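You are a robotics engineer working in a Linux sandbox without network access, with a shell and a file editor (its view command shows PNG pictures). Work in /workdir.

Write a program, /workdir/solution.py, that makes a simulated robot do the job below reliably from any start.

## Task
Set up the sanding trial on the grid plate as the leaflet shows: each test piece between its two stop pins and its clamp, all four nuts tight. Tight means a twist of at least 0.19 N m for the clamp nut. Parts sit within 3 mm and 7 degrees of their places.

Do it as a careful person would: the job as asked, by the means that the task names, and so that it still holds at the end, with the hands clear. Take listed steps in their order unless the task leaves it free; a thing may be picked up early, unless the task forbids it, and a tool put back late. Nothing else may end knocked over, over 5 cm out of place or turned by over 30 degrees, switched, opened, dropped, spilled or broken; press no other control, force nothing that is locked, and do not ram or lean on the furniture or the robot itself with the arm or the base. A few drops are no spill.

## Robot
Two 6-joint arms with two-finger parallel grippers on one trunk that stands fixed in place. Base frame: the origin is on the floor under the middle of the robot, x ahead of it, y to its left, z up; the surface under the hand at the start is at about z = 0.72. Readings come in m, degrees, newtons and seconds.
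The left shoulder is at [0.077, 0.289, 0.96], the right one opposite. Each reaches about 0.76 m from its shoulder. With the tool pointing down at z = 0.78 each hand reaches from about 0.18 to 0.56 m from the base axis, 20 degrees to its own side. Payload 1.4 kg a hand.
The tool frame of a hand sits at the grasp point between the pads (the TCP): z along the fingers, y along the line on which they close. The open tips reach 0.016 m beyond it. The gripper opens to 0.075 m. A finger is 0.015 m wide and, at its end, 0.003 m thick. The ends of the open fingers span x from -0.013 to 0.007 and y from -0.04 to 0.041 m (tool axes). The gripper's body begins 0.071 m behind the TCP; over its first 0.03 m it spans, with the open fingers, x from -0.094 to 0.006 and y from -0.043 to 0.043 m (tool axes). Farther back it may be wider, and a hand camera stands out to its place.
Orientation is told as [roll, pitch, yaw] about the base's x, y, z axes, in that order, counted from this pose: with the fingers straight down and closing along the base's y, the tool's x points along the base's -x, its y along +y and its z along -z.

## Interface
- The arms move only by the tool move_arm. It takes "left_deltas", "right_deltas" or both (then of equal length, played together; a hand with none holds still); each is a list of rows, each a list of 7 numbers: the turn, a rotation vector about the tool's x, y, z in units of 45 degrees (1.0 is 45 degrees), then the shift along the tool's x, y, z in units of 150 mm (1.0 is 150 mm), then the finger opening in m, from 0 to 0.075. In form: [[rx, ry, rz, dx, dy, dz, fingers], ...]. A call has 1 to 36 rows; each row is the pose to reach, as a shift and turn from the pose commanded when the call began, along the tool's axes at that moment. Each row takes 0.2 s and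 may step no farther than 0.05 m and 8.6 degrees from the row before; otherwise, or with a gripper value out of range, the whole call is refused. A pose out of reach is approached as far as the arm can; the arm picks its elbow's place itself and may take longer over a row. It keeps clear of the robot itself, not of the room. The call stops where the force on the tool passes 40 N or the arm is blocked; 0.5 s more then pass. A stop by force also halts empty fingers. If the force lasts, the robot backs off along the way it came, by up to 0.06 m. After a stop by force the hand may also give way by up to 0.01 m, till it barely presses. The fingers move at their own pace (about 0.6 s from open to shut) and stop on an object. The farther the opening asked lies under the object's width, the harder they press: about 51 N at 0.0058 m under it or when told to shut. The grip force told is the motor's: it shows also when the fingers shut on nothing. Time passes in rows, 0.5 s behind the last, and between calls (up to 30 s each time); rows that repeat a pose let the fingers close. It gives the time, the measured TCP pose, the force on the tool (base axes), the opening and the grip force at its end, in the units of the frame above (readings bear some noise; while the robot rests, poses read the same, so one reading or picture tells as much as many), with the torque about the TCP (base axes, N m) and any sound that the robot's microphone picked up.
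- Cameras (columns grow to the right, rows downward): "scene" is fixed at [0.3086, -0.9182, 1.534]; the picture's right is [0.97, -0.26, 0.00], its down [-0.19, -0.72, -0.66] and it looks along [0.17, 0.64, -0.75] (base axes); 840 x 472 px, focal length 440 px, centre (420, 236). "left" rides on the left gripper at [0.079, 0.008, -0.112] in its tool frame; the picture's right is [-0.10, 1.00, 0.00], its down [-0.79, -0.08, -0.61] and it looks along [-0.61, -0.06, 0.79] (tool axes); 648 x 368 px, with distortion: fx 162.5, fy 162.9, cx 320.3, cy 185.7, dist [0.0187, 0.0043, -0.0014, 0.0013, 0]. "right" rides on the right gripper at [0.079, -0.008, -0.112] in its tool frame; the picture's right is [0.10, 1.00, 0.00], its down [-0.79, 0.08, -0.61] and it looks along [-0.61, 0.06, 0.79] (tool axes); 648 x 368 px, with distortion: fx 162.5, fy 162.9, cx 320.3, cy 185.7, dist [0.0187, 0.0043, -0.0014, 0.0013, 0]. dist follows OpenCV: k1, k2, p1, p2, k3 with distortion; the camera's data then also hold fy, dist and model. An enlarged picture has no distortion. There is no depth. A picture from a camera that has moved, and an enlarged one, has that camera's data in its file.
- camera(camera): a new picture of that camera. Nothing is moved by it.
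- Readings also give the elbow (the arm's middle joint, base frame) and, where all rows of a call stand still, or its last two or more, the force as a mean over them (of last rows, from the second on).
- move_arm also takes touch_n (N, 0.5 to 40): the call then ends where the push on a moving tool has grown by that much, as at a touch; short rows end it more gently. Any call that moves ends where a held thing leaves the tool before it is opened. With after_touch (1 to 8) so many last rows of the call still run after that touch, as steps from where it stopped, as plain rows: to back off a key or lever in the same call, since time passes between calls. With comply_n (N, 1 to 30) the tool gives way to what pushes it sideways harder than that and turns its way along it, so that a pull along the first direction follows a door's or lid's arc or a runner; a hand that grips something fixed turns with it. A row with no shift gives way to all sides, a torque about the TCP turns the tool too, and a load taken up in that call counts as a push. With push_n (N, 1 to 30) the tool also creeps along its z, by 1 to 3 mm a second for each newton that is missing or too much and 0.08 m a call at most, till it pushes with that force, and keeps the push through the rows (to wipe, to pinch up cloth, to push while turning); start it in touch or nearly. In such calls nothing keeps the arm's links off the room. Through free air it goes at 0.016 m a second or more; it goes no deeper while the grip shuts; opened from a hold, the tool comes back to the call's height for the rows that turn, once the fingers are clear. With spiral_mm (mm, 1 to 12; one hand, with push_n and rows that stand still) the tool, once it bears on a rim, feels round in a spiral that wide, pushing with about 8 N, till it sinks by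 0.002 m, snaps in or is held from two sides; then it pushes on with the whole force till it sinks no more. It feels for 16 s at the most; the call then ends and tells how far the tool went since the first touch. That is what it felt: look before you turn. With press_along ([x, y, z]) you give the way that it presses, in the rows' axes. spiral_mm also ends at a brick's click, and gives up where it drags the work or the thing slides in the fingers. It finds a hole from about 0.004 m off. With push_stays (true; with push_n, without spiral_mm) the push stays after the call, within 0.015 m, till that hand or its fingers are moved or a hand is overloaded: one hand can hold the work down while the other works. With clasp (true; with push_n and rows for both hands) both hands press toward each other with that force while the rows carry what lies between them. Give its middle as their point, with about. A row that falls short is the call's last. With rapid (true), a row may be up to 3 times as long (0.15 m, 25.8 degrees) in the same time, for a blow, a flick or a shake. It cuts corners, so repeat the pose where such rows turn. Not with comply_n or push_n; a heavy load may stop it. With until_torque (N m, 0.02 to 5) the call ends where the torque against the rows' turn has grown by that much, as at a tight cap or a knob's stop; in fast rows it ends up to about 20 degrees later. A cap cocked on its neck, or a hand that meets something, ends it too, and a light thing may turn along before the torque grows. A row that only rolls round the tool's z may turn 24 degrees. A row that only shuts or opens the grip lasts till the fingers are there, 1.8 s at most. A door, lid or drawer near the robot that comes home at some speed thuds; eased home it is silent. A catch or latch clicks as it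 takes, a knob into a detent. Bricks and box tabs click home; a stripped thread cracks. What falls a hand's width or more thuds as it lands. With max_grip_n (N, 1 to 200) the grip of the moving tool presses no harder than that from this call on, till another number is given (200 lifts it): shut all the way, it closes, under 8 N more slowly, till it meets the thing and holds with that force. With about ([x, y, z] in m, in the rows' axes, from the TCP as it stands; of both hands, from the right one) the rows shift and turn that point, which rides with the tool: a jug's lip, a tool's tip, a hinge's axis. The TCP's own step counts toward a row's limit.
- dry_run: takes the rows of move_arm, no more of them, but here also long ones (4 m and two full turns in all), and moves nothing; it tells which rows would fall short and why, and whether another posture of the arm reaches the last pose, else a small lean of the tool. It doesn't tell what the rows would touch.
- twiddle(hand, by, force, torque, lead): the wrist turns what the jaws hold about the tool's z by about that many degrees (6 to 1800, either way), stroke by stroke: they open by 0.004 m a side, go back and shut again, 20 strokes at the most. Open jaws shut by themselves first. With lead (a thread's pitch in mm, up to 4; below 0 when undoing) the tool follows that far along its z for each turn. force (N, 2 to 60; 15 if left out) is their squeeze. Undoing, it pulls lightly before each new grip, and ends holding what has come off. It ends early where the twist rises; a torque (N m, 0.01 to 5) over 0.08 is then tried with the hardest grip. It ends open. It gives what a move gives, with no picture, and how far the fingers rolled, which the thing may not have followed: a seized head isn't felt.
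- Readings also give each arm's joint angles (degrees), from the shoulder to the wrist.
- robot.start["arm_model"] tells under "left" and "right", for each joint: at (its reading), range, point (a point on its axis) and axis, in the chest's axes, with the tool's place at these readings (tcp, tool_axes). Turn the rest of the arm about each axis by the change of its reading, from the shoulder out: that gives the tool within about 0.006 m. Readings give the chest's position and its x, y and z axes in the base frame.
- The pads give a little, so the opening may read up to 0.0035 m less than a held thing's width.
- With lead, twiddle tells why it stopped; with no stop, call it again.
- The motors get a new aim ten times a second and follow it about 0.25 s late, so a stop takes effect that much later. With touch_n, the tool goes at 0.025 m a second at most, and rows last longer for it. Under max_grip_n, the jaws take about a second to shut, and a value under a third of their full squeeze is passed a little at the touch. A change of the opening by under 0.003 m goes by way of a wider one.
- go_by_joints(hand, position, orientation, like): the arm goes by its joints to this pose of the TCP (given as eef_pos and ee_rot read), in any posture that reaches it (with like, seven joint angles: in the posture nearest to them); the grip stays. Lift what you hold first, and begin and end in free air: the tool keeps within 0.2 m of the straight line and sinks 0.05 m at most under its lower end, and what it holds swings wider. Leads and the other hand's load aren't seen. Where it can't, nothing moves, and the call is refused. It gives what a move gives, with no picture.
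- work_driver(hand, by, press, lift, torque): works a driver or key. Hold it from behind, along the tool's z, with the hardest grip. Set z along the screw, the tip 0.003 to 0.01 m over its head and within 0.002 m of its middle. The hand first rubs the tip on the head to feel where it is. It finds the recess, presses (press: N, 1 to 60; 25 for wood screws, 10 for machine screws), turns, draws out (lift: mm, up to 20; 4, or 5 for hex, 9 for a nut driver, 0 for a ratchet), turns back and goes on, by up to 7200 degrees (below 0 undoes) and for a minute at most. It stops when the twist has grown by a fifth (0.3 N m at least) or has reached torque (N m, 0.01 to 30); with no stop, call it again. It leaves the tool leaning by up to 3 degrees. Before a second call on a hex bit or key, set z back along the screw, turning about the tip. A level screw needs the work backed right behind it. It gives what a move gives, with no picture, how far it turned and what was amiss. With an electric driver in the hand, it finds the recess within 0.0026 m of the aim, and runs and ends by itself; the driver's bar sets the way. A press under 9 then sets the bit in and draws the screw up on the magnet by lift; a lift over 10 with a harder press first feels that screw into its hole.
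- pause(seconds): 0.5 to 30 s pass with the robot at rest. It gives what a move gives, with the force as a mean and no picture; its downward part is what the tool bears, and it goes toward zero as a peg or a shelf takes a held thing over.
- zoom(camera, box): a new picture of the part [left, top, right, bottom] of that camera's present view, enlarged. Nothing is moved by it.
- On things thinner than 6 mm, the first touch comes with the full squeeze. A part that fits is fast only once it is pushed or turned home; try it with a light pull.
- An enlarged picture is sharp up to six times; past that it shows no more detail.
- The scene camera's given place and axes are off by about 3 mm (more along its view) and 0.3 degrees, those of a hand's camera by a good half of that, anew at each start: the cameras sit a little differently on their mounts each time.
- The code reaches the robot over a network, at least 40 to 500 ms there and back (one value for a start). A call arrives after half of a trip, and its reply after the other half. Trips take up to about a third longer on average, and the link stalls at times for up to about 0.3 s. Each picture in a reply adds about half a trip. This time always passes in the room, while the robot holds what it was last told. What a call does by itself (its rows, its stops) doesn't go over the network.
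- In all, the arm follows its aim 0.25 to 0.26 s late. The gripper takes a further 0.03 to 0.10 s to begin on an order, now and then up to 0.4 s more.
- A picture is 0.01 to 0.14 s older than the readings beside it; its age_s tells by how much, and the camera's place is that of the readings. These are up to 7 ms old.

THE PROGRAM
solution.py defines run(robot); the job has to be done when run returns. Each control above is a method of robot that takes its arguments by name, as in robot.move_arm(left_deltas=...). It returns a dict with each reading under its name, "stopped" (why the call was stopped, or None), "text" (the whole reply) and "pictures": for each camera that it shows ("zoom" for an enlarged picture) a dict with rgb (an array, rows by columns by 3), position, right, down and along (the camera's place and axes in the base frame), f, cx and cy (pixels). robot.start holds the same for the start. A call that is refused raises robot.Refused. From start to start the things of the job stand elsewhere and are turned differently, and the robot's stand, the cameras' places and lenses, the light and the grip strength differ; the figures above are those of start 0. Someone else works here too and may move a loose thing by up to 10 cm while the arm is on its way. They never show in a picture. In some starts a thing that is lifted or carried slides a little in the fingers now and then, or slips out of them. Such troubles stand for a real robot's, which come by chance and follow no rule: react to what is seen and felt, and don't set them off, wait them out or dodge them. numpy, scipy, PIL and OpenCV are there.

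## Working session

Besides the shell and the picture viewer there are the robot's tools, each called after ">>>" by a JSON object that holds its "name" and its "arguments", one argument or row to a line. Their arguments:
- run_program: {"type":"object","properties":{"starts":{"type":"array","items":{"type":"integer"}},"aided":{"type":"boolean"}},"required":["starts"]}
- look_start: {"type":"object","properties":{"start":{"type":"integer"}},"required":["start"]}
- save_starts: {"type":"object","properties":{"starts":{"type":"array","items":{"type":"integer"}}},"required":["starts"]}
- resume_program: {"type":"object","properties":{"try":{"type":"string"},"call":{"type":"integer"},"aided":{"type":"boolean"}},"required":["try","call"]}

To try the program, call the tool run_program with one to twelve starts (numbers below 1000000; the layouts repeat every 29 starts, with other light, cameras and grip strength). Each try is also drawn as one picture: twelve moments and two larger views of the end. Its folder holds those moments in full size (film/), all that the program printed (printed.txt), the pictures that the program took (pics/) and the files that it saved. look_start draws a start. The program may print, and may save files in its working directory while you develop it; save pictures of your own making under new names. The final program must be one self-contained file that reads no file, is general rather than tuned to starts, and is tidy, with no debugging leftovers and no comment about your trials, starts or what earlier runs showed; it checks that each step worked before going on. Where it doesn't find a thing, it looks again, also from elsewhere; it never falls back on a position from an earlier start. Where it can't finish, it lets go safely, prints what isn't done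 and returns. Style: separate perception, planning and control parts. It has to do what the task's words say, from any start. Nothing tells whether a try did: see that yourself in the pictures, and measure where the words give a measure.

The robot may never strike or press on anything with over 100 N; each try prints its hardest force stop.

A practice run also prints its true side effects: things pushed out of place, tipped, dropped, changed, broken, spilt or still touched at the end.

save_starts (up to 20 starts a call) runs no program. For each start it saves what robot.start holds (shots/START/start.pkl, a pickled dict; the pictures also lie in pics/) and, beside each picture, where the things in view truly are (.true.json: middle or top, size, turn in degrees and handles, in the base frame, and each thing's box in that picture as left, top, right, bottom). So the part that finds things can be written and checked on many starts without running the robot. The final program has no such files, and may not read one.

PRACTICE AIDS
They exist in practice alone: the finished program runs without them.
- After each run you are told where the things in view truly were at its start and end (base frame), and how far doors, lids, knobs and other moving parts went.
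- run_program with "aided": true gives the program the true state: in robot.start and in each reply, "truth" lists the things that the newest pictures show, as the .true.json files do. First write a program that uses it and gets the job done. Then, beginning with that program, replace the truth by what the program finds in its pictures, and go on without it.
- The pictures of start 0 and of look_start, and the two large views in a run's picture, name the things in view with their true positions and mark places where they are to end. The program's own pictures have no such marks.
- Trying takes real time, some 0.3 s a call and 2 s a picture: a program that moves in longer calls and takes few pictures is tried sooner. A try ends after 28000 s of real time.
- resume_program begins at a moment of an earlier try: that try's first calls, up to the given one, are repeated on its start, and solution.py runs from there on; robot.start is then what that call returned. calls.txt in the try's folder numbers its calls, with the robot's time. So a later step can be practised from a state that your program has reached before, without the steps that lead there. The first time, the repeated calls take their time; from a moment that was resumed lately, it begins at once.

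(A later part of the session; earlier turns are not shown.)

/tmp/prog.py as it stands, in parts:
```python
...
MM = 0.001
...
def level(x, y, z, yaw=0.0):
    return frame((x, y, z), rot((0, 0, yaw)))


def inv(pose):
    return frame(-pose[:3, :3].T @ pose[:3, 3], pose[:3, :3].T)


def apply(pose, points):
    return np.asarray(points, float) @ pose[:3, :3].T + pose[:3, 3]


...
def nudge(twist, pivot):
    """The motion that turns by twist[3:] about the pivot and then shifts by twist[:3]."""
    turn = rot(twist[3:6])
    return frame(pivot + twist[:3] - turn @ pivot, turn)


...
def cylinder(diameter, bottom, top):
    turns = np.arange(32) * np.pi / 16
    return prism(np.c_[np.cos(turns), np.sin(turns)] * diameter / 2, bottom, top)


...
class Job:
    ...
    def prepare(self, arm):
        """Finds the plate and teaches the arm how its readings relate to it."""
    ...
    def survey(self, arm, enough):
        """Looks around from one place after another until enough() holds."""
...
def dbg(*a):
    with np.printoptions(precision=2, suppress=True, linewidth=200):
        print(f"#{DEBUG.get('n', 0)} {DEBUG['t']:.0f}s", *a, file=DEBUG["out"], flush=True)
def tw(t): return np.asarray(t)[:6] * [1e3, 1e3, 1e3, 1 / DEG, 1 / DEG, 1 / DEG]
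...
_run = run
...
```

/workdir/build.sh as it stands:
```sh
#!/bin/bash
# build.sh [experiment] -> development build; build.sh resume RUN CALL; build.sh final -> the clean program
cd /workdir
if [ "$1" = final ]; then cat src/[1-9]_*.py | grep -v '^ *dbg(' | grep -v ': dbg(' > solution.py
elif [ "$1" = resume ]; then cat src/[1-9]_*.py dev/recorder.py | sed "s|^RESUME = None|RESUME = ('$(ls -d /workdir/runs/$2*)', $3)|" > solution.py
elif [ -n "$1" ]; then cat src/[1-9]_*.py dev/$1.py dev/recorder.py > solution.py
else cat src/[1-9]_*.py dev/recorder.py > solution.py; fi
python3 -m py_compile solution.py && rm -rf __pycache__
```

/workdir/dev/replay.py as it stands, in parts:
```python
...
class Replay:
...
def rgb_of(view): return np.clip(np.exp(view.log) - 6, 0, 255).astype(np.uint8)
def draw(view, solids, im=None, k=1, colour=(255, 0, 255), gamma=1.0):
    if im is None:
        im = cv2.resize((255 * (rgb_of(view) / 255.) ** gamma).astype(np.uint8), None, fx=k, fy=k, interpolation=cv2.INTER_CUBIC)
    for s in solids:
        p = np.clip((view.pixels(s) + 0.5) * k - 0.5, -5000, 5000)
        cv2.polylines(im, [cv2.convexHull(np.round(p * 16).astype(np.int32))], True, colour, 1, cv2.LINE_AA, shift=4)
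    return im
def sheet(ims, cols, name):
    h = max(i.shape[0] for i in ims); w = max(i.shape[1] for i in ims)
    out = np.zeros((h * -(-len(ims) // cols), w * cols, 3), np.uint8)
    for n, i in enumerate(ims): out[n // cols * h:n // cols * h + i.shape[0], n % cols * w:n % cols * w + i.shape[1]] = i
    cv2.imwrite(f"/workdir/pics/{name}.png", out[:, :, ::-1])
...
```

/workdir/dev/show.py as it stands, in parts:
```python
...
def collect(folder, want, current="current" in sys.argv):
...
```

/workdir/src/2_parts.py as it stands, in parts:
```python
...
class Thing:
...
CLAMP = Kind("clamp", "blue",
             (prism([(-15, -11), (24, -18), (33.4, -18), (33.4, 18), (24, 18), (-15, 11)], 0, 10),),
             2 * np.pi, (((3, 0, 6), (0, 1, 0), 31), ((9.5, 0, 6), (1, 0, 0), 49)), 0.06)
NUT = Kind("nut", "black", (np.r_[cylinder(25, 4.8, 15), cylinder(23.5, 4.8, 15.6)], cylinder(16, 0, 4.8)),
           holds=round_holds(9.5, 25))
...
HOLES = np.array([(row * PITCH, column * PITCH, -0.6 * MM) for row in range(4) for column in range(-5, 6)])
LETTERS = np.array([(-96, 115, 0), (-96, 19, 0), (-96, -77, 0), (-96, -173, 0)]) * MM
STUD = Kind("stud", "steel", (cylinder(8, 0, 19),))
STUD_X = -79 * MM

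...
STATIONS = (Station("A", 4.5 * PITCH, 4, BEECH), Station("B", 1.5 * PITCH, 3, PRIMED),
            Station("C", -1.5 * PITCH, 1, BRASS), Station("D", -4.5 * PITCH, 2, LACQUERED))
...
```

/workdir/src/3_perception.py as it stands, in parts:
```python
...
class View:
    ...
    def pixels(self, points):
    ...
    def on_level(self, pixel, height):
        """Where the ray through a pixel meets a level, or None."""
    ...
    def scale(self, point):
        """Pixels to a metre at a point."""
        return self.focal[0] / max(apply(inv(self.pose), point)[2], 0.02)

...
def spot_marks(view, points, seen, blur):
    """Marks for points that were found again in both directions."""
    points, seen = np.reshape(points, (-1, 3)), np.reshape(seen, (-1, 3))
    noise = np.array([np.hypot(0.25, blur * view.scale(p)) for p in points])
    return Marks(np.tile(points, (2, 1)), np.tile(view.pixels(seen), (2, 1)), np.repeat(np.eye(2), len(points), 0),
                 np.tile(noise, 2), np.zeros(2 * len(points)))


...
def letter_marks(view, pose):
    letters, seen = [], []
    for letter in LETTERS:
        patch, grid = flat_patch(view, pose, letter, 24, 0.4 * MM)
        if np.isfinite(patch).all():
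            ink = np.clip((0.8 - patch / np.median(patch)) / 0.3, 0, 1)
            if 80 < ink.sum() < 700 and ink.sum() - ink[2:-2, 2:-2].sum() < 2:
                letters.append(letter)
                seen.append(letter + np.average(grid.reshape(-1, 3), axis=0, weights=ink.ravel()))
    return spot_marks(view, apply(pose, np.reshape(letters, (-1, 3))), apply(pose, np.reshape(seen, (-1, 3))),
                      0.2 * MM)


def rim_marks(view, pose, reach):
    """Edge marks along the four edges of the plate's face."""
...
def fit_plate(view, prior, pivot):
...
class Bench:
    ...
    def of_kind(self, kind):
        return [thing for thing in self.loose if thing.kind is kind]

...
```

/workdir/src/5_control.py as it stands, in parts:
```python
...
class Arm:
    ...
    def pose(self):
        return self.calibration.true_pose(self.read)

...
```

```bash
cd /workdir && cut -c1-150 runs/016_start12/dbg.txt | tail -48; python3 - <<'EOF'
import sys; sys.path.insert(0,'/workdir/dev')
from show import *
folder = "/workdir/runs/016_start12"
calls = [int(l.split()[0][1:]) for l in open(folder + "/dbg.txt") if "STUD" in l]
m, got = collect(folder, lambda n: n in calls)
try: m._run(Replay(folder, m.DEBUG))
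except End: pass
ims = []
for n in calls:
    v = got[n]["view"]; studs = [m.Thing(m.STUD, s.clamp_place) for s in m.STATIONS]
    s = min(studs, key=lambda s: np.linalg.norm(v.pixels(s.middle) - (324, 184)))
    im = draw(v, s.solids, k=2, gamma=.8); c = (v.pixels(s.middle) * 2).astype(int)
    ims.append(im[max(c[1] - 200, 0):c[1] + 200, max(c[0] - 160, 0):c[0] + 160])
sheet(ims, 5, "show")
EOF
```

```text
#3 7s    mount [  76.11   -7.6  -114.94  -30.    -27.2    81.2 ] 0.72
#4 7s    plate at [ 364. -100.  736.    0.    0.   -4.]
#5 10s          move miss [-1.1  -2.96  0.3  -0.14 -0.23 -0.13] way 108 [-1.9  0.4  0.3]
#6 10s       plate [ 7.57 -0.07 -0.79  0.48  2.54 -0.46] sd [0.39 0.21 0.39] 0.87 37
#7 13s          move miss [-0.19  2.75  1.73  0.16  0.29  0.24] way 41 [-0.7 -0.6  0.4]
#8 13s       plate [-2.67 -0.99 -1.12 -0.79 -0.43  0.16] sd [0.32 0.19 0.34] 0.78 21
#9 17s          move miss [-1.1  -0.49 -1.82  0.09  0.16  0.19] way 56 [ 0.7 -1.  -1.5]
#10 17s       plate [-1.15  0.29  0.9   0.01  0.12  0.09] sd [0.16 0.1  0.14] 0.92 43
#11 20s          move miss [ 1.42 -0.38  0.03 -0.24 -0.39 -0.01] way 70 [-0.2 -0.7  0.6]
#12 20s       plate [ 0.02 -0.66 -0.31  0.16  0.11 -0.16] sd [0.16 0.12 0.2 ] 0.93 35
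#13 24s          move miss [-0.19  0.22  0.27  0.12 -0.03  0.15] way 49 [-1.2 -0.6  0.3]
#14 24s       plate [-1.06 -0.68  1.29 -0.22  0.33  0.1 ] sd [0.18 0.19 0.46] 0.93 7
#16 26s          move miss [-0.77  1.57 -0.32  0.    0.15 -0.15] way 188 [-2.  -2.4 -0.4]
#17 27s          move miss [ 0.15 -2.81  0.41  0.2   0.03  0.16] way 11 [ 0.2 -0.5  1.1]
#18 27s       plate [ 0.13  3.4   1.54  0.61 -0.08 -0.01] sd [0.23 0.25 0.25] 0.78 10
#19 27s STUD 0 0
#21 30s          move miss [ 1.35  1.22  0.76 -0.12 -0.02  0.  ] way 12 [-0.5  0.  -1.1]
#22 33s          move miss [-1.39 -0.31 -1.72 -0.05 -0.09 -0.01] way 7 [ 2.5  1.5 -0.9]
#23 34s          move miss [ 0.63 -0.02 -0.16 -0.07 -0.14 -0.04] way 11 [-5.6 -1.5  2.2]
#24 34s       plate [ 0.22 -0.31  2.05  0.27 -0.13 -0.11] sd [0.16 0.16 0.2 ] 0.89 21
#25 34s STUD 75 35
#27 36s          move miss [ 0.24  0.89  0.59 -0.09  0.09  0.12] way 14 [ 0.5  0.8 -3.3]
#28 38s          move miss [ 0.93  0.55  0.31  0.12 -0.13 -0.05] way 3 [-0.5  0.7  1.4]
#29 40s          move miss [ 0.46  0.21 -0.61  0.1  -0.03 -0.01] way 11 [-4.4 -2.3  3.2]
#30 40s       plate [ 1.55 -0.94  0.27 -0.02 -0.4  -0.17] sd [0.13 0.18 0.19] 0.77 20
#31 40s STUD 100 45
#32 40s         >> dry_run {} -> None ["right hand would fall short: row 11, 12, 13, 14, 15, 16 (row 11: the arm would meet the robot's body; short by
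#34 42s          move miss [-0.    0.97 -0.21  0.15 -0.17  0.26] way 11 [-0.9  0.5 -1.9]
#35 46s          move miss [ 0.42 -2.1  -0.39 -0.2   0.06 -0.32] way 95 [-0.8 -1.1  0.5]
#36 48s          move miss [ 0.04 -0.75  1.16 -0.1   0.24 -0.32] way 11 [ 1.7 -0.5  1. ]
#37 48s       plate [-0.53  0.83 -0.14  0.25  0.16 -0.09] sd [0.17 0.2  0.26] 0.9 7
#38 48s STUD 0 0
#40 50s          move miss [-0.5   1.42 -0.21 -0.08 -0.09 -0.08] way 10 [-1.9 -2.5  0.7]
#41 53s          move miss [-0.22  0.83  0.03  0.18 -0.09  0.4 ] way 4 [ 2.3  2.3 -2.9]
#42 54s          move miss [-0.21  0.76  0.19 -0.   -0.    0.02] way 12 [ 0.5 -0.4  1. ]
#43 54s       plate [-0.51 -0.73 -1.28 -0.29  0.05 -0.03] sd [0.14 0.12 0.18] 0.85 23
#44 54s STUD 75 35
#46 57s          move miss [-0.31  0.5   0.8   0.12  0.11 -0.1 ] way 10 [ 2.2  0.8 -2.1]
#47 62s          move miss [-0.09  0.34  0.06 -0.08 -0.35  0.34] way 5 [-0.8 -1.9 -1. ]
#48 64s          move miss [-0.63 -0.31  0.81 -0.1   0.09 -0.15] way 12 [0.4 0.6 0.8]
#49 64s       plate [-0.85  2.03 -0.66  0.79  0.29 -0.21] sd [0.15 0.12 0.2 ] 0.94 25
#50 64s STUD -60 35
#52 66s          move miss [ 0.48  0.55  1.11  0.08 -0.02 -0.12] way 10 [ 0.   0.5 -1.6]
#53 73s          move miss [ 0.45 -0.69 -1.79  0.09  0.11  0.1 ] way 6 [-0.2  1.1  1.1]
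#54 74s          move miss [-0.46 -0.41  0.17 -0.02  0.33  0.06] way 9 [ 3.  -2.4  1.8]
#55 74s       plate [ 0.46 -0.79 -0.65 -0.16 -0.33  0.1 ] sd [0.12 0.15 0.17] 0.78 22
#56 74s STUD 100 45
#57 74s         >> dry_run {} -> None ["right hand would fall short: row 12, 13, 14, 15, 16 (row 12: the arm would meet the robot's body; short by 0.0
```

View /workdir/pics/show.png

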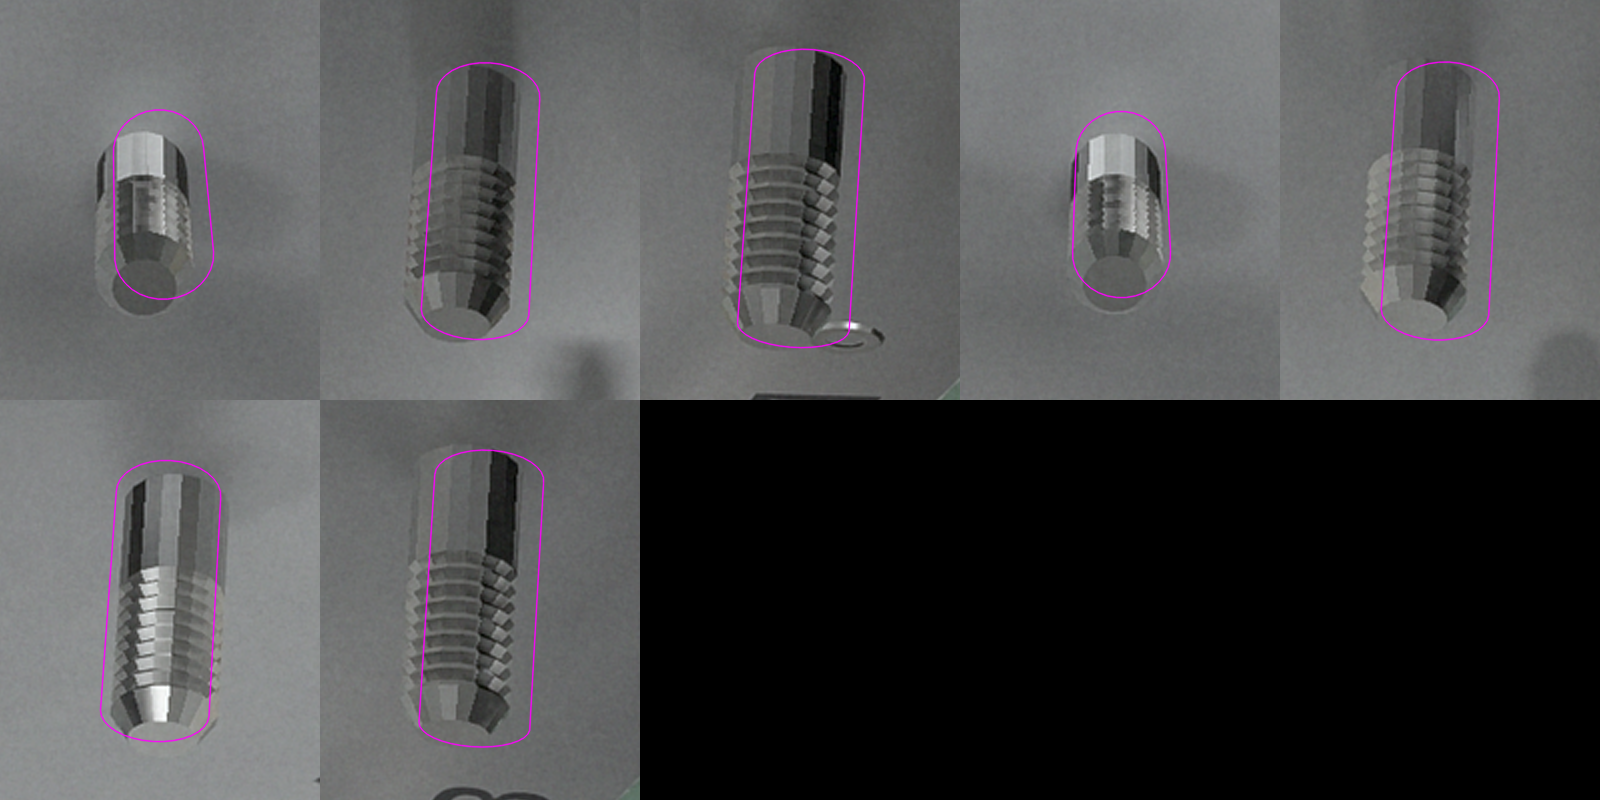

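```bash
cd /workdir && python3 - <<'EOF'
import sys; sys.path.insert(0,'/workdir/dev')
from show import *
from scipy.optimize import least_squares
folder = "/workdir/runs/016_start12"
calls = [int(l.split()[0][1:]) for l in open(folder + "/dbg.txt") if "STUD" in l]
m, got = collect(folder, lambda n: n in calls)
try: m._run(Replay(folder, m.DEBUG))
except End: pass
tips = [(144, 287), (140, 324), (147, 330), (154, 284), (135, 318), (165, 337), (145, 335)]
data = []
for n, t in zip(calls, tips):
    v = got[n]["view"]; studs = [m.Thing(m.STUD, s.clamp_place) for s in m.STATIONS]
    s = min(studs, key=lambda s: np.linalg.norm(v.pixels(s.middle) - (324, 184)))
    c = (v.pixels(s.middle) * 2).astype(int)
    data.append((v, s, (c - (160, 200) + t + 0.5) / 2 - 0.5))
f = lambda x: np.concatenate([(v.pixels(s.pose[:3, 3] + x * 1e-3) - p) / v.scale(s.middle) * 1e3 for v, s, p in data])
r = least_squares(f, [0, 0, 20], loss="soft_l1", f_scale=.3); print(r.x, r.fun.reshape(-1, 2).round(2))
EOF
```

```text
[ 1.25121447 -0.81878244 20.18032667] [[ 0.68 -0.98]
 [-0.37 -0.24]
 [-0.67  0.42]
 [-0.38 -0.88]
 [ 0.01  0.19]
 [-0.33  0.03]
 [-0.45 -0.01]]
```

```bash
cd /workdir && cat > dev/m11.py <<'EOF'
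import sys; sys.path.insert(0,'/workdir/dev')
from show import *
from scipy.optimize import least_squares
np.set_printoptions(precision=2, suppress=True, linewidth=220)
folder = "/workdir/runs/016_start12"
calls = [int(l.split()[0][1:]) for l in open(folder + "/dbg.txt") if "STUD" in l]
m, got = collect(folder, lambda n: True)
try: m._run(Replay(folder, m.DEBUG))
except End: pass
tips = [(144, 287), (140, 324), (147, 330), (154, 284), (135, 318), (165, 337), (145, 335)]
letters, rims = m.letter_marks, m.rim_marks
none = lambda *a: m.spot_marks(a[0], [], [], 0)
for name, lm, rm in (("all", letters, rims), ("no letters", none, rims), ("no rim", letters, none), ("holes", none, none)):
    m.letter_marks, m.rim_marks = lm, rm
    data = []
    for n, t in zip(calls, tips):
        v = got[n]["view"]; studs = [m.Thing(m.STUD, s.clamp_place) for s in m.STATIONS]
        s = min(studs, key=lambda s: np.linalg.norm(v.pixels(s.middle) - (324, 184)))
        c = (v.pixels(s.middle) * 2).astype(int)
        w = got[n - 1]["view"]; pivot = s.pose[:3, 3]
        fit = m.fit_plate(w, np.diag([2e-3] * 3 + [m.DEG] * 3) ** 2, pivot)
        v2 = m.copy.copy(v); v2.pose = m.inv(m.nudge(fit.twist, pivot)) @ v.pose
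        data.append((v2, s, (c - (160, 200) + t + 0.5) / 2 - 0.5))
        print("   ", n, m.tw(fit.twist), m.tw(np.sqrt(np.diag(fit.spread)))[:3], fit.spots)
    f = lambda x: np.concatenate([(v.pixels(s.pose[:3, 3] + x * 1e-3) - p) / v.scale(s.middle) * 1e3 for v, s, p in data])
    r = least_squares(f, [0, 0, 20], loss="soft_l1", f_scale=.3); print(name, r.x, r.fun)
m.letter_marks, m.rim_marks = none, rims
res = {}
for n, g in got.items():
    w = g["view"]
    if w.lens is None or n < 6: continue
    fit = m.fit_plate(w, np.diag([2e-3] * 3 + [m.DEG] * 3) ** 2, np.zeros(3))
    if fit.spots < 15: continue
    T = m.nudge(fit.twist, np.zeros(3)); mk = letters(w, T)
    for p, px in list(zip(mk.points, mk.pixels))[:len(mk.points) // 2]:
        q = m.apply(m.inv(T), w.on_level(px, p[2])); p0 = m.apply(m.inv(T), p)
        res.setdefault(round(p0[1] * 1e3), []).append((q - p0)[:2] * 1e3)
for k, v in res.items(): print(k, np.array(v).T)
EOF
python3 dev/m11.py
```

```text
    19 [-0.31  0.56  0.56 -0.02  0.2  -0.02] [0.22 0.22 0.25] 10
    25 [-0.22 -0.06  0.29  0.04  0.04 -0.04] [0.17 0.16 0.25] 21
    31 [-0.28 -0.47  0.    0.07 -0.08  0.01] [0.13 0.22 0.24] 20
    38 [-0.03  1.15  0.33 -0.22  0.21 -0.2 ] [0.21 0.32 0.33] 8
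    44 [ 0.13  0.09 -0.49 -0.11 -0.15 -0.  ] [0.15 0.14 0.25] 26
    50 [-0.14 -0.08  0.41  0.18  0.21  0.04] [0.17 0.13 0.26] 25
    56 [-0.11 -0.25 -0.38  0.06 -0.2   0.04] [0.12 0.19 0.21] 22
all [ 1.31 -1.54 20.64] [ 0.56 -0.62 -0.41  0.01 -0.15  0.48  0.13 -0.33 -0.24 -0.15 -0.89  1.14 -0.09 -0.27]
    19 [ 0.29 -1.08  0.73  0.3   0.44  0.12] [0.3  0.32 0.33] 6
    25 [-0.18 -0.05  0.1   0.02 -0.02 -0.03] [0.17 0.16 0.31] 21
    31 [-0.18 -0.33 -0.06  0.09 -0.08  0.01] [0.15 0.24 0.24] 20
    38 [ 0.74  0.11 -0.42  0.06  0.26  0.04] [0.32 0.33 0.38] 5
    44 [ 0.17  0.09 -0.66 -0.11 -0.21  0.01] [0.15 0.14 0.27] 26
    50 [-0.08 -0.1   0.42  0.18  0.22  0.05] [0.18 0.16 0.28] 24
    56 [-0.06 -0.19 -0.4   0.06 -0.19  0.04] [0.14 0.22 0.21] 22
no letters [ 1.23 -0.31 20.16] [-0.07 -0.29 -0.08  0.05 -0.48  0.42  0.16 -0.31  0.09 -0.08 -0.17  0.24 -0.35 -0.29]
    19 [-0.82  0.64  0.97  0.23 -0.24  0.01] [0.24 0.2  0.37] 10
    25 [-0.38 -0.11  0.4   0.01  0.06 -0.05] [0.22 0.16 0.28] 21
    31 [-0.36 -0.62  0.22  0.03 -0.02  0.03] [0.14 0.22 0.3 ] 20
    38 [ 0.02  1.82 -0.66 -0.51 -0.6  -0.38] [0.18 0.25 0.35] 8
    44 [-0.05  0.03 -0.29 -0.14 -0.1  -0.02] [0.21 0.14 0.28] 26
    50 [-0.06 -0.09  0.52  0.18  0.27  0.04] [0.18 0.14 0.3 ] 25
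    56 [-0.2  -0.41  0.07  0.   -0.04  0.05] [0.13 0.2  0.29] 22
no rim [ 1.5  -1.96 20.65] [ 0.19 -0.89 -0.54 -0.11 -0.16  0.5   0.51 -0.84 -0.36 -0.21 -0.91  1.51 -0.13 -0.04]
    19 [ 0.99 -0.89  0.48  0.24  0.45 -0.04] [0.84 0.48 0.99] 6
    25 [-0.26 -0.08  0.1  -0.   -0.03 -0.03] [0.23 0.16 0.38] 21
    31 [-0.24 -0.45  0.11  0.06 -0.03  0.03] [0.17 0.26 0.31] 20
    38 [ 0.88  0.08 -0.38 -0.03  0.13  0.05] [1.07 0.49 1.17] 5
    44 [ 0.1   0.07 -0.62 -0.13 -0.21  0.  ] [0.21 0.14 0.33] 26
    50 [ 0.04 -0.09  0.54  0.17  0.29  0.04] [0.21 0.17 0.31] 24
    56 [-0.2  -0.41  0.05  0.   -0.04  0.05] [0.17 0.24 0.3 ] 22
holes [ 1.19 -0.36 19.99] [ 0.01  0.11  0.03 -0.13 -0.36  0.38  0.11 -0.32  0.19 -0.23 -0.1   0.24 -0.17 -0.09]
115 [[-1.88 -2.27]
 [ 1.45  1.04]]
19 [[-1.63 -1.52 -2.05 -2.41 -1.68]
 [ 1.78  2.06  2.91  1.97  1.29]]
-77 [[-1.6  -2.37 -1.91 -1.23 -1.37 -2.08]
 [ 2.14  3.02  2.05  2.73  1.62  3.78]]
-173 [[-2.33 -1.92]
 [ 1.76  1.26]]
```

```bash
cd /workdir && python3 - <<'EOF'
p='src/2_parts.py'; s=open(p).read()
s=s.replace("LETTERS = np.array([(-96, 115, 0), (-96, 19, 0), (-96, -77, 0), (-96, -173, 0)]) * MM","LETTERS = np.array([(-98.1, 116.3, 0), (-97.8, 21, 0), (-97.8, -74.6, 0), (-98.1, -171.4, 0)]) * MM")
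s=s.replace("cylinder(8, 0, 19)","cylinder(8, 0, 20)").replace("STUD_X = -79 * MM","STUD_X = -77.9 * MM")
open(p,'w').write(s)
p='src/3_perception.py'; s=open(p).read()
s=s.replace("""                      0.2 * MM)


def rim""","""                      0.4 * MM)


def rim""")
open(p,'w').write(s)
EOF
cat > dev/exp8.py <<'EOF'
def run(robot):
    J = Job(robot)
    J.prepare(J.left); J.prepare(J.right)
    J.survey(J.right, lambda: all(len(J.bench.of_kind(k)) >= 4 for k in (CLAMP, NUT)))
    for step, where in [(step, station) for step in (J.set_clamp, J.set_nut) for station in STATIONS[:1:-1]]:
        for _ in range(3):
            dbg(step.__name__, where.letter)
            try: step(where); break
            except Moved as trouble: dbg("!!", trouble)
EOF
./build.sh exp8
```

```text
(no output)
```

>>> {"name": "run_program", "arguments": {
  "starts": [12]
}}

```text
start 12: the program ran to its end; ended at 200 s after 145 calls; force stops 0; side effects: none; picture: runs/017_start12/film.png
truly, at the start (base frame, m): beech test piece middle [0.269, 0.15, 0.734], turned -106.0 degrees; stop pin middle [0.571, -0.215, 0.743], turned -108.0 degrees; stop pin middle [0.559, -0.253, 0.743], turned -108.0 degrees; side clamp middle [0.221, -0.32, 0.725], turned -104.0 degrees; primed test piece middle [0.253, 0.237, 0.734], turned -84.0 degrees; stop pin middle [0.546, -0.291, 0.743], turned -108.0 degrees; stop pin middle [0.534, -0.329, 0.743], turned -108.0 degrees; side clamp middle [0.266, -0.452, 0.725], turned -86.0 degrees; brass test piece middle [0.57, 0.036, 0.734], turned -52.0 degrees; stop pin middle [0.609, -0.227, 0.743], turned -108.0 degrees; stop pin middle [0.597, -0.265, 0.743], turned -108.0 degrees; side clamp middle [0.304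, -0.324, 0.725], turned -84.0 degrees; lacquered test piece middle [0.449, 0.142, 0.734], turned -69.0 degrees; stop pin middle [0.584, -0.303, 0.743], turned -108.0 degrees; stop pin middle [0.572, -0.341, 0.743], turned -108.0 degrees; side clamp middle [0.452, -0.347, 0.725], turned -2.0 degrees
truly, at the end (base frame, m): beech test piece middle [0.269, 0.15, 0.734], turned -106.0 degrees; stop pin middle [0.571, -0.215, 0.743], turned -108.0 degrees; stop pin middle [0.559, -0.253, 0.743], turned -108.0 degrees; side clamp middle [0.298, -0.243, 0.741], turned -85.0 degrees; primed test piece middle [0.253, 0.237, 0.734], turned -84.0 degrees; stop pin middle [0.546, -0.291, 0.743], turned -108.0 degrees; stop pin middle [0.534, -0.329, 0.743], turned -108.0 degrees; side clamp middle [0.266, -0.452, 0.725], turned -86.0 degrees; brass test piece middle [0.57, 0.036, 0.734], turned -52.0 degrees; stop pin middle [0.609, -0.227, 0.743], turned -108.0 degrees; stop pin middle [0.597, -0.265, 0.743], turned -108.0 degrees; side clamp middle [0.256, -0.342, 0.725], turned -85.0 degrees; lacquered test piece middle [0.449, 0.142, 0.734], turned -69.0 degrees; stop pin middle [0.584, -0.303, 0.743], turned -108.0 degrees; stop pin middle [0.572, -0.341, 0.743], turned -108.0 degrees; side clamp middle [0.452, -0.347, 0.725], turned -2.0 degrees
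CRASH Trouble('the right arm was stopped: stopped in row 15 (right hand): the held thing left the tool; the commanded pose is now the measured one')
```

```bash
cd /workdir; sed -n '/set_clamp/,$p' runs/017_start12/dbg.txt | cut -c1-330 | grep -v "move miss"
```

```text
#34 56s set_clamp D
#34 56s       leg right final cost 1.7 tilt -20 yaws 76 90 width 0.049
#35 56s         >> dry_run {} -> None ["right hand would fall short: row 15, 16, 17, 18 (row 15: the arm would meet the robot's body; short by 0.005 m and 1.0 degrees; another posture of the arm reaches the last pose)"]
#35 56s       leg right final cost 2.3 tilt -10 yaws 76 90 width 0.049
#36 56s         >> dry_run {} -> None ["right hand would fall short: row 15, 16, 17 (row 15: the arm would meet the robot's body; short by 0.01 m and 2.0 degrees; another posture of the arm reaches the last pose)"]
#36 56s       leg right final cost 3.1 tilt -20 yaws -104 -90 width 0.049
#37 56s         >> dry_run {} -> None ["right hand would fall short: row 14, 15, 16, 17, 18, 19, 20 (row 14: the arm would meet the robot's body; short by 0.009 m and 2.0 degrees; another posture of the arm reaches the last pose)"]
#37 56s       leg right final cost 6.1 tilt -10 yaws -14 0 width 0.031
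#40 61s       plate [-3.16  0.05 -0.37 -0.05  0.67 -0.  ] sd [0.6  0.72 0.69] 0.53 0
#41 61s       spot [ 1.89 -0.62 -5.8  -0.08  0.07 -0.81] 0.92 z -21.9
#43 64s       spot [ 1.6   0.58 -0.86 -0.02  0.03  0.05] 0.94 z -22.7
#44 66s       grasp miss [ 0.75  0.06 -2.32  0.09 -0.29 -0.2 ] [-4.6  1.5  3.8]
#45 67s       grasp miss [ 0.44 -0.55 -2.43  0.09 -0.29 -0.3 ] [-1.3  0.9  2.1]
#46 68s       grasp miss [ 0.33 -0.55 -2.43  0.09 -0.29 -0.3 ] [-1.2 -1.1  1.5]
#47 69s       grasp miss [ 0.33 -0.55 -2.43  0.09 -0.29 -0.3 ] [-1.4 -0.1  1.2]
#48 69s       spot [ 0.62 -0.27  0.03 -0.05  0.05 -0.05] 0.89 z -22.7
#49 71s       closed 0.0318 [-1.2  0.4  1.5]
#50 71s       hold [-3.03 -0.59  2.26  0.14  1.7  -0.43] 0.76
#51 75s       lifted 0.0318 [ 0.6  0.8 -1.7]
#53 77s       plate [-0.86 -0.31 -0.06 -0.12  0.3  -0.1 ] sd [0.21 0.2  0.35] 0.91 17
#54 77s       hold [-0.69  0.19  0.81  0.41  0.93  0.27] 0.8
#56 79s       plate [-0.1   0.17 -0.18  0.01  0.09 -0.03] sd [0.19 0.17 0.29] 0.91 18
#56 79s       line up 8 [-1.49  0.46 -7.54  0.07 -0.04 -0.24] [ 0.7  0.9 -0.1]
#58 81s       plate [ 0.15  0.19 -0.09  0.04  0.03  0.02] sd [0.18 0.15 0.26] 0.95 18
#58 81s       line up 3 [ 1.72  1.07 -2.76  0.11 -0.14 -0.16] [-1.8 -0.5  0.3]
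#60 82s       plate [ 0.21  0.04 -0.08  0.02  0.01 -0.03] sd [0.18 0.14 0.24] 0.89 18
#60 82s       line up 0 [ 1.1  -1.08  0.57 -0.09 -0.13  0.19] [-0.8 -1.   1. ]
#62 84s       plate [-0.17 -0.29 -0.   -0.09  0.08  0.03] sd [0.17 0.13 0.22] 0.93 18
#62 84s       line up -0.7 [-0.26 -0.64  1.23 -0.06  0.13  0.11] [ 4.3  1.9 -2.8]
#63 86s       sink 13 [ 1.34  0.29 13.38  0.22 -0.29 -0.25] [-0.9  1.2  0.1]
#64 89s       sink -2 [ 3.35 -0.96 10.79  0.13 -0.07 -0.24] [-0.3  0.9 11.5]
#65 92s       sink -6 [ 3.39 -0.9  10.36  0.33  0.01 -0.47] [-2.3  0.4 13.7]
#66 95s       sink -10 [ 4.91 -0.72  7.44  0.55  0.4  -0.7 ] [-1.  -0.2 15.3]
#68 97s       hold [0.54 0.68 2.07 2.41 3.19 2.35] 0.73
#70 98s       plate [-0.02 -0.19 -0.27 -0.04  0.03  0.  ] sd [0.19 0.17 0.3 ] 0.93 18
#70 98s       line up 8 [ 1.28  0.51 -7.12  0.29 -0.09  0.09] [ 1.3  0.6 -1.3]
#72 100s       plate [-0.02 -0.17 -0.19 -0.05  0.04 -0.05] sd [0.18 0.15 0.26] 0.94 17
#72 100s       line up 3 [ 1.35  0.07 -3.62  0.15  0.04 -0.02] [-0.7 -0.8  2.2]
#74 101s       plate [-0.44  0.29 -0.11  0.06  0.12  0.02] sd [0.17 0.15 0.25] 0.96 17
#74 101s       line up 0 [ 1.73 -0.04  1.05  0.1  -0.44 -0.04] [-3.5 -0.3 -0.5]
#76 103s       plate [ 0.3  -0.03 -0.14 -0.02 -0.04 -0.01] sd [0.16 0.13 0.22] 0.99 18
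#76 103s       line up -0.7 [ 0.11  0.5   1.14  0.01 -0.09 -0.03] [-0.4  0.4 -1.6]
#77 105s       sink 13 [ 1.43  0.25 13.5   0.16 -0.2   0.11] [-1.8  0.6  2.7]
#78 108s       sink -2 [ 2.42  1.35  7.01  0.46 -0.09  0.17] [0.5 0.1 6.9]
#79 110s       sink -6 [2.73 1.38 6.49 0.46 0.1  0.18] [-2.   0.4 11.1]
#80 113s       sink -10 [3.33 0.77 6.19 0.46 0.11 0.08] [-3.3  0.3 13.4]
#82 115s       hold [-0.85  0.1   0.87  1.2   3.52  1.06] 0.78
#84 117s       plate [-0.18  0.09 -0.38 -0.11  0.03  0.11] sd [0.2  0.17 0.28] 0.95 20
#84 117s       line up 8 [-1.48 -0.04 -9.41 -0.06  0.1   0.09] [ 4.4  0.2 -1.6]
#86 118s       plate [-0.18  0.28 -0.21  0.05  0.05  0.03] sd [0.19 0.15 0.25] 0.95 20
#86 118s       line up 3 [-0.63  0.   -3.53 -0.19  0.34 -0.03] [ 0.8 -0.5  1.8]
#87 121s       sink 13 [-1.54 -0.57 13.4   0.09 -0.03  0.01] [-0.6 -0.1 -0.2]
#88 124s       sink -2 [-2.92  0.18  7.37  0.1   0.26  0.02] [-1.1 -1.7 11.2]
#89 126s       sink -6 [-2.49  0.39  7.09  0.1   0.17  0.02] [ 0.  -1.1 15.1]
#90 129s       sink -10 [-1.66  0.48  6.5   0.1   0.17  0.1 ] [-1.7 -1.  19.2]
#92 131s       hold [-0.21  0.07  0.03 -0.5   1.94 -0.19] 0.8
#94 132s       plate [-0.02 -0.26 -0.24 -0.06  0.04 -0.13] sd [0.2  0.17 0.27] 0.87 20
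#94 132s       line up 8 [ 0.96 -0.6  -8.18 -0.03 -0.17 -0.  ] [ 1.8 -0.8 -0.6]
#96 134s       plate [ 0.13 -0.11 -0.08 -0.02 -0.01  0.03] sd [0.19 0.15 0.24] 0.86 21
#96 134s       line up 3 [ 0.49 -0.11 -3.65  0.16  0.1   0.19] [-0.4 -0.4  0.6]
#97 136s       sink 13 [-0.54  0.68 14.03 -0.18 -0.1  -0.23] [-0.1  0.5  1.4]
#98 139s       sink -2 [-2.21  0.22  7.24 -0.27  0.1  -0.29] [-2.5 -0.6 10.4]
#99 142s       sink -6 [-1.73  0.36  6.96 -0.18  0.   -0.24] [-0.9  0.3 14. ]
#100 144s       sink -10 [-0.88  0.41  6.69 -0.19 -0.09 -0.26] [-2.9 -1.5 19.3]
#102 146s       hold [-0.02  0.13 -0.18 -0.43  1.68  0.02] 0.8
#104 148s       plate [-0.18 -0.14 -0.17 -0.03  0.05  0.03] sd [0.2  0.16 0.27] 0.86 20
#104 148s       line up 8 [ 0.71 -0.66 -8.18 -0.01 -0.2  -0.  ] [ 1.7 -1.  -1. ]
#106 149s       plate [-0.21 -0.21 -0.15 -0.04  0.06 -0.  ] sd [0.19 0.14 0.24] 0.95 21
#106 149s       line up 3 [ 0.16  0.17 -2.53  0.25  0.04  0.01] [-0.4 -0.4  0.7]
#107 152s       sink 13 [-1.36 -0.22 13.36 -0.18 -0.11  0.1 ] [-0.1  0.3  1.5]
#108 155s       sink -2 [-0.56 -0.12  7.64 -0.19 -0.1   0.1 ] [-1.2 -1.  10.6]
#109 157s       sink -6 [-0.02 -0.35  7.16 -0.19 -0.19  0.1 ] [-3.6 -1.1 16.5]
#110 160s       sink -10 [ 0.86 -0.14  6.56 -0.19 -0.09  0.08] [-4.  -1.  19.9]
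#112 162s       hold [-0.21  0.04 -0.03 -0.03  2.1   0.09] 0.77
#114 163s       plate [ 0.14  0.98  0.08  0.13 -0.04  0.23] sd [0.19 0.16 0.26] 0.98 24
#114 163s       line up 8 [-0.09  2.57 -8.52  0.31 -0.01  0.21] [ 7.2 -0.1 -2.6]
#116 165s       plate [-0.4  -0.71 -0.31 -0.13  0.11 -0.22] sd [0.18 0.15 0.23] 0.93 21
#116 165s       line up 3 [ 0.01 -1.25 -2.96 -0.23  0.32 -0.09] [-0.6 -0.6  0. ]
#118 166s       plate [-0.11  0.14 -0.02  0.02  0.04  0.01] sd [0.18 0.13 0.21] 0.84 22
#118 166s       line up 0 [ 1.89  0.98  1.45 -0.03 -0.45  0.24] [-1.  -0.4  0. ]
#120 168s       plate [ 0.22  0.03  0.08  0.06 -0.04 -0.07] sd [0.17 0.13 0.2 ] 0.85 21
#120 168s       line up -0.7 [ 0.42  0.45  0.93  0.25 -0.01 -0.2 ] [ 1.  -0.3 -1.5]
#121 170s       sink 13 [ 3.47 -0.9  14.03 -0.25 -0.18  0.29] [-0.1 -0.4  0.9]
#122 173s       sink -2 [ 4.05  0.03  7.25 -0.24 -0.27  0.39] [-3.7 -1.2 11.1]
#123 175s       sink -6 [ 4.51 -0.01  6.98 -0.25 -0.37  0.46] [-4.2 -0.6 16.8]
#124 178s       sink -10 [ 8.74  2.04 -4.52 -0.04 -0.27  0.41] [ 2.4 -0.6  5.7]
#124 178s       leave at [ 8.74  2.04 -4.52 -0.04 -0.27  0.41] [ 2.4 -0.6  5.7]
#127 181s       plate [-0.2  -0.06 -0.14 -0.03  0.04  0.01] sd [0.18 0.15 0.24] 0.89 25
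#128 181s    placed [ 1.72  0.45 -3.31  0.03 -0.02  5.22] 0.72
#128 181s set_clamp C
#128 181s       leg right final cost 0.1 tilt 0 yaws 6 0 width 0.031
#131 184s       plate [-0.59 -1.25 -0.27 -0.42  0.16  0.  ] sd [0.2  0.2  0.29] 0.92 27
#131 184s !! the clamp is not where it was seen
#131 184s set_clamp C
#131 184s       leg right final cost 0.7 tilt -20 yaws 4 0 width 0.031
#134 187s       plate [-0.98 -1.01  0.24 -0.37  0.31 -0.11] sd [0.3  0.3  0.38] 0.92 17
#135 187s       spot [-0.03  0.05 -1.51  0.03 -0.    0.12] 0.81 z -17.5
#137 189s       spot [ 0.61 -0.38 -4.37  0.02 -0.04  0.03] 0.84 z -21.9
#138 191s       grasp miss [ 0.52 -0.9  -2.    0.1  -0.13  0.08] [0. 1. 3.]
#139 192s       grasp miss [ 0.53 -0.67 -1.89 -0.15 -0.03  0.  ] [-0.2  0.3  3.1]
#140 194s       grasp miss [ 0.56 -0.38 -1.8  -0.05 -0.14 -0.01] [-0.4  0.8  4.7]
#141 195s       grasp miss [ 0.55 -0.33 -1.8  -0.05 -0.14 -0.03] [-0.1  2.7  4.7]
#142 195s       spot [ 0.79 -0.36 -1.66  0.03 -0.04  0.1 ] 0.66 z -23.6
#143 196s       closed 0.0338 [2.  1.6 4.2]
#144 196s       hold [ 0.87 -0.32 -0.99 -0.11 -0.1  -0.82] 0.71
#145 200s         >> move_arm {} -> stopped in row 15 (right hand): the held thing left the tool; the commanded pose is now the measured one ['stopped in row 15 (right hand): the held thing left the tool; the commanded pose is now the measured one']
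#145 200s Traceback (most recent call last):
  File "solution.py", line 1559, in run
    try: _run(Recorder(robot))
         ~~~~^^^^^^^^^^^^^^^^^
  File "solution.py", line 1509, in run
    try: step(where); break
         ~~~~^^^^^^^
  File "solution.py", line 1460, in set_clamp
    arm, place = self.fetch(CLAMP, station.clamp_place)
                 ~~~~~~~~~~^^^^^^^^^^^^^^^^^^^^^^^^^^^^
  File "solution.py", line 1387, in fetch
    self.pick(arm, thing, leg.grasp)
    ~~~~~~~~~^^^^^^^^^^^^^^^^^^^^^^^
  File "solution.py", line 1363, in pick
    arm.move(shifted(arm.pose, z=15 * MM), arm.raised(arm.pose), step=5 * MM)
    ~~~~~~~~^^^^^^^^^^^^^^^^^^^^^^^^^^^^^^^^^^^^^^^^^^^^^^^^^^^^^^^^^^^^^^^^^
  File "solution.py", line 1127, in move
    self._send(self.drive.aims(self.angles, poses + poses[-1:], self.calibration.load))
    ~~~~~~~~~~^^^^^^^^^^^^^^^^^^^^^^^^^^^^^^^^^^^^^^^^^^^^^^^^^^^^^^^^^^^^^^^^^^^^^^^^^
  File "solution.py", line 1086, in _send
    raise Trouble(f"the {self.side} arm " + ("fell short" if short else f"was stopped: {reply['stopped']}"))
<run_path>.Trouble: the right arm was stopped: stopped in row 15 (right hand): the held thing left the tool; the commanded pose is now the measured one
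```

```bash
cd /workdir && python3 dev/show.py 017 41 43 48 50 54 128 137 144
```

```text
(no output)
```

View /workdir/pics/show.png

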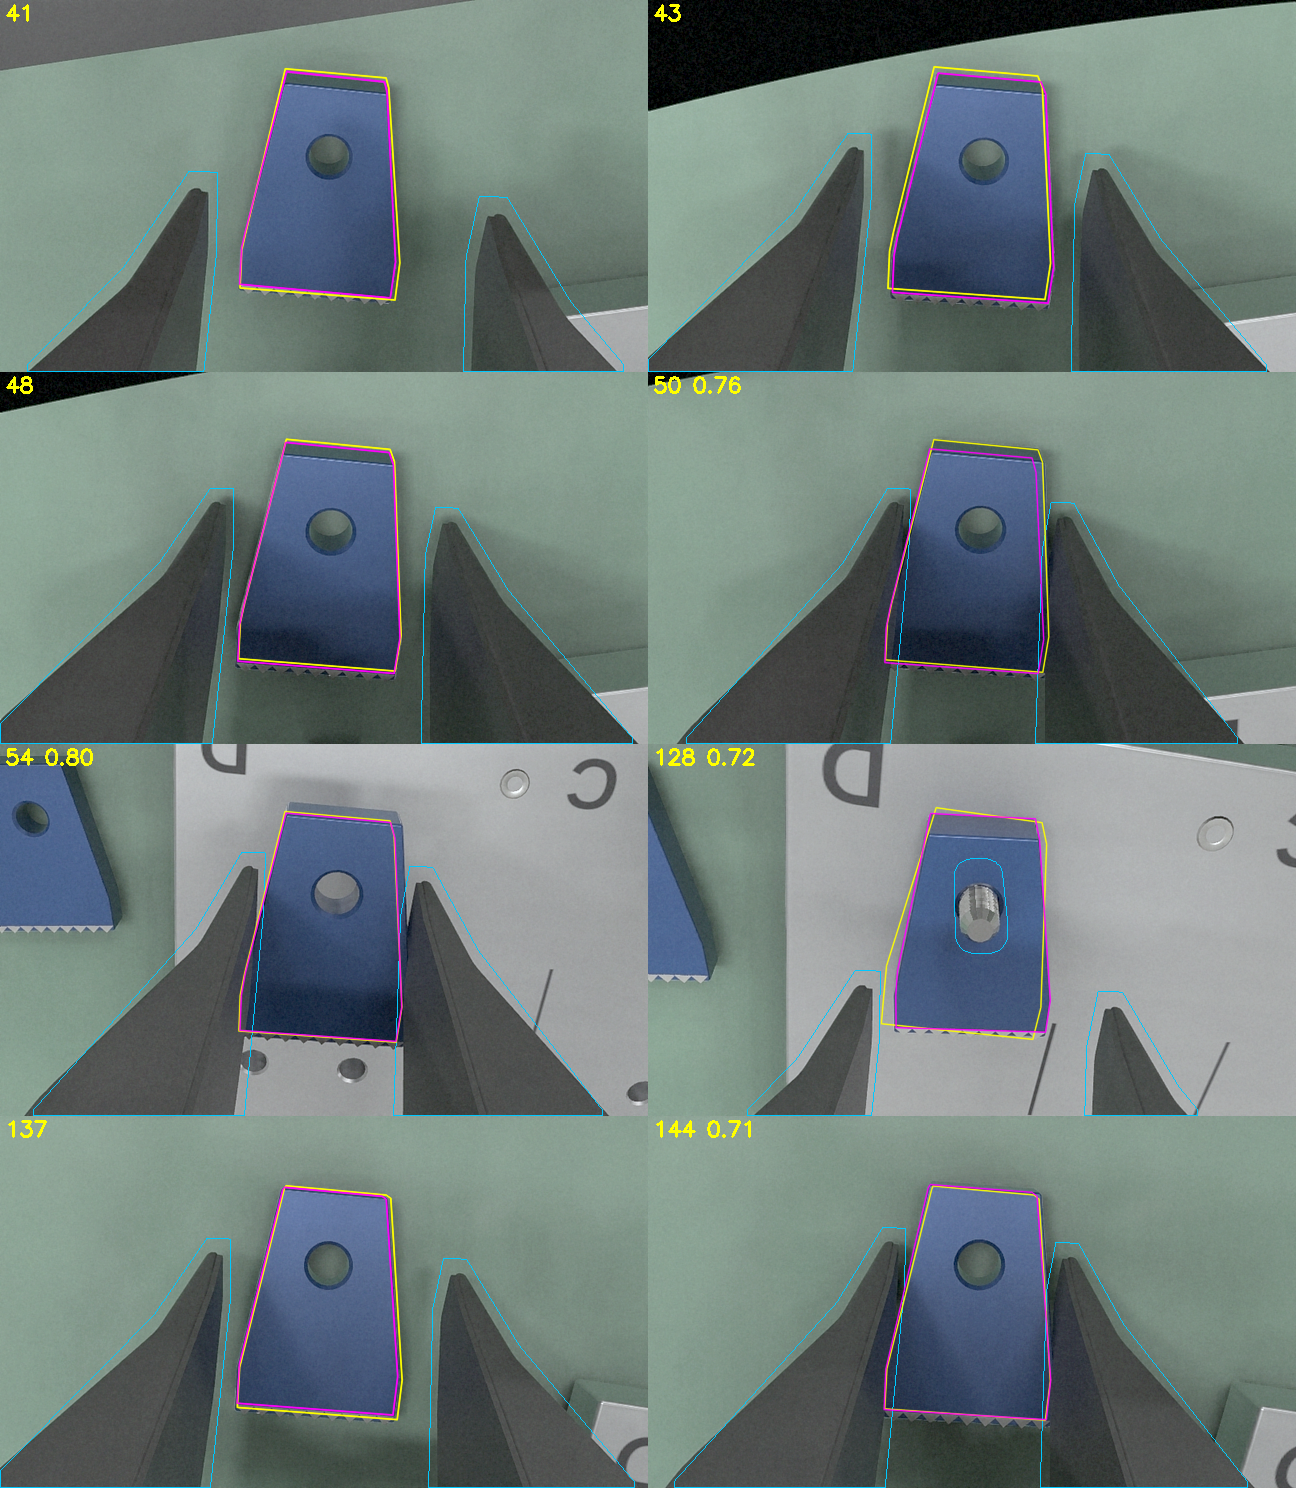

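```bash
cd /workdir && cat > dev/m12.py <<'EOF'
import sys; sys.path.insert(0,'/workdir/dev')
from show import *
np.set_printoptions(precision=2, suppress=True, linewidth=220)
folder = "/workdir/runs/017_start12"
m, got = collect(folder, lambda n: n in (128, 137, 41, 48))
try: m._run(Replay(folder, m.DEBUG, stop=140))
except End: pass
def ortho(v, T, z, half=(32, 22), res=0.05, cx=10):
    x, y = np.meshgrid(np.arange(-half[0], half[0], res) + cx, np.arange(half[1], -half[1], -res))
    px = v.pixels(m.apply(T, np.stack([x, y, np.full_like(x, z)], -1) * 1e-3)).astype(np.float32)
    im = cv2.remap((255 * (rgb_of(v) / 255.) ** .7).astype(np.uint8), px, None, cv2.INTER_CUBIC)
    for k in range(-20, 42, 2): cv2.line(im, (int((k - cx + half[0]) / res), 0), (int((k - cx + half[0]) / res), 880 if k % 10 == 0 else 15), (255, 255, 0), 1)
    for k in range(-20, 22, 2): cv2.line(im, (0, int((half[1] - k) / res)), (1280 if k % 10 == 0 else 15, int((half[1] - k) / res)), (255, 255, 0), 1)
    return im
T = m.level(m.STUD_X, -.144, 0, 5.2 * m.DEG)
sheet([ortho(got[128]["view"], T, 10)], 1, "show")
EOF
python3 dev/m12.py
```

```text
(no output)
```

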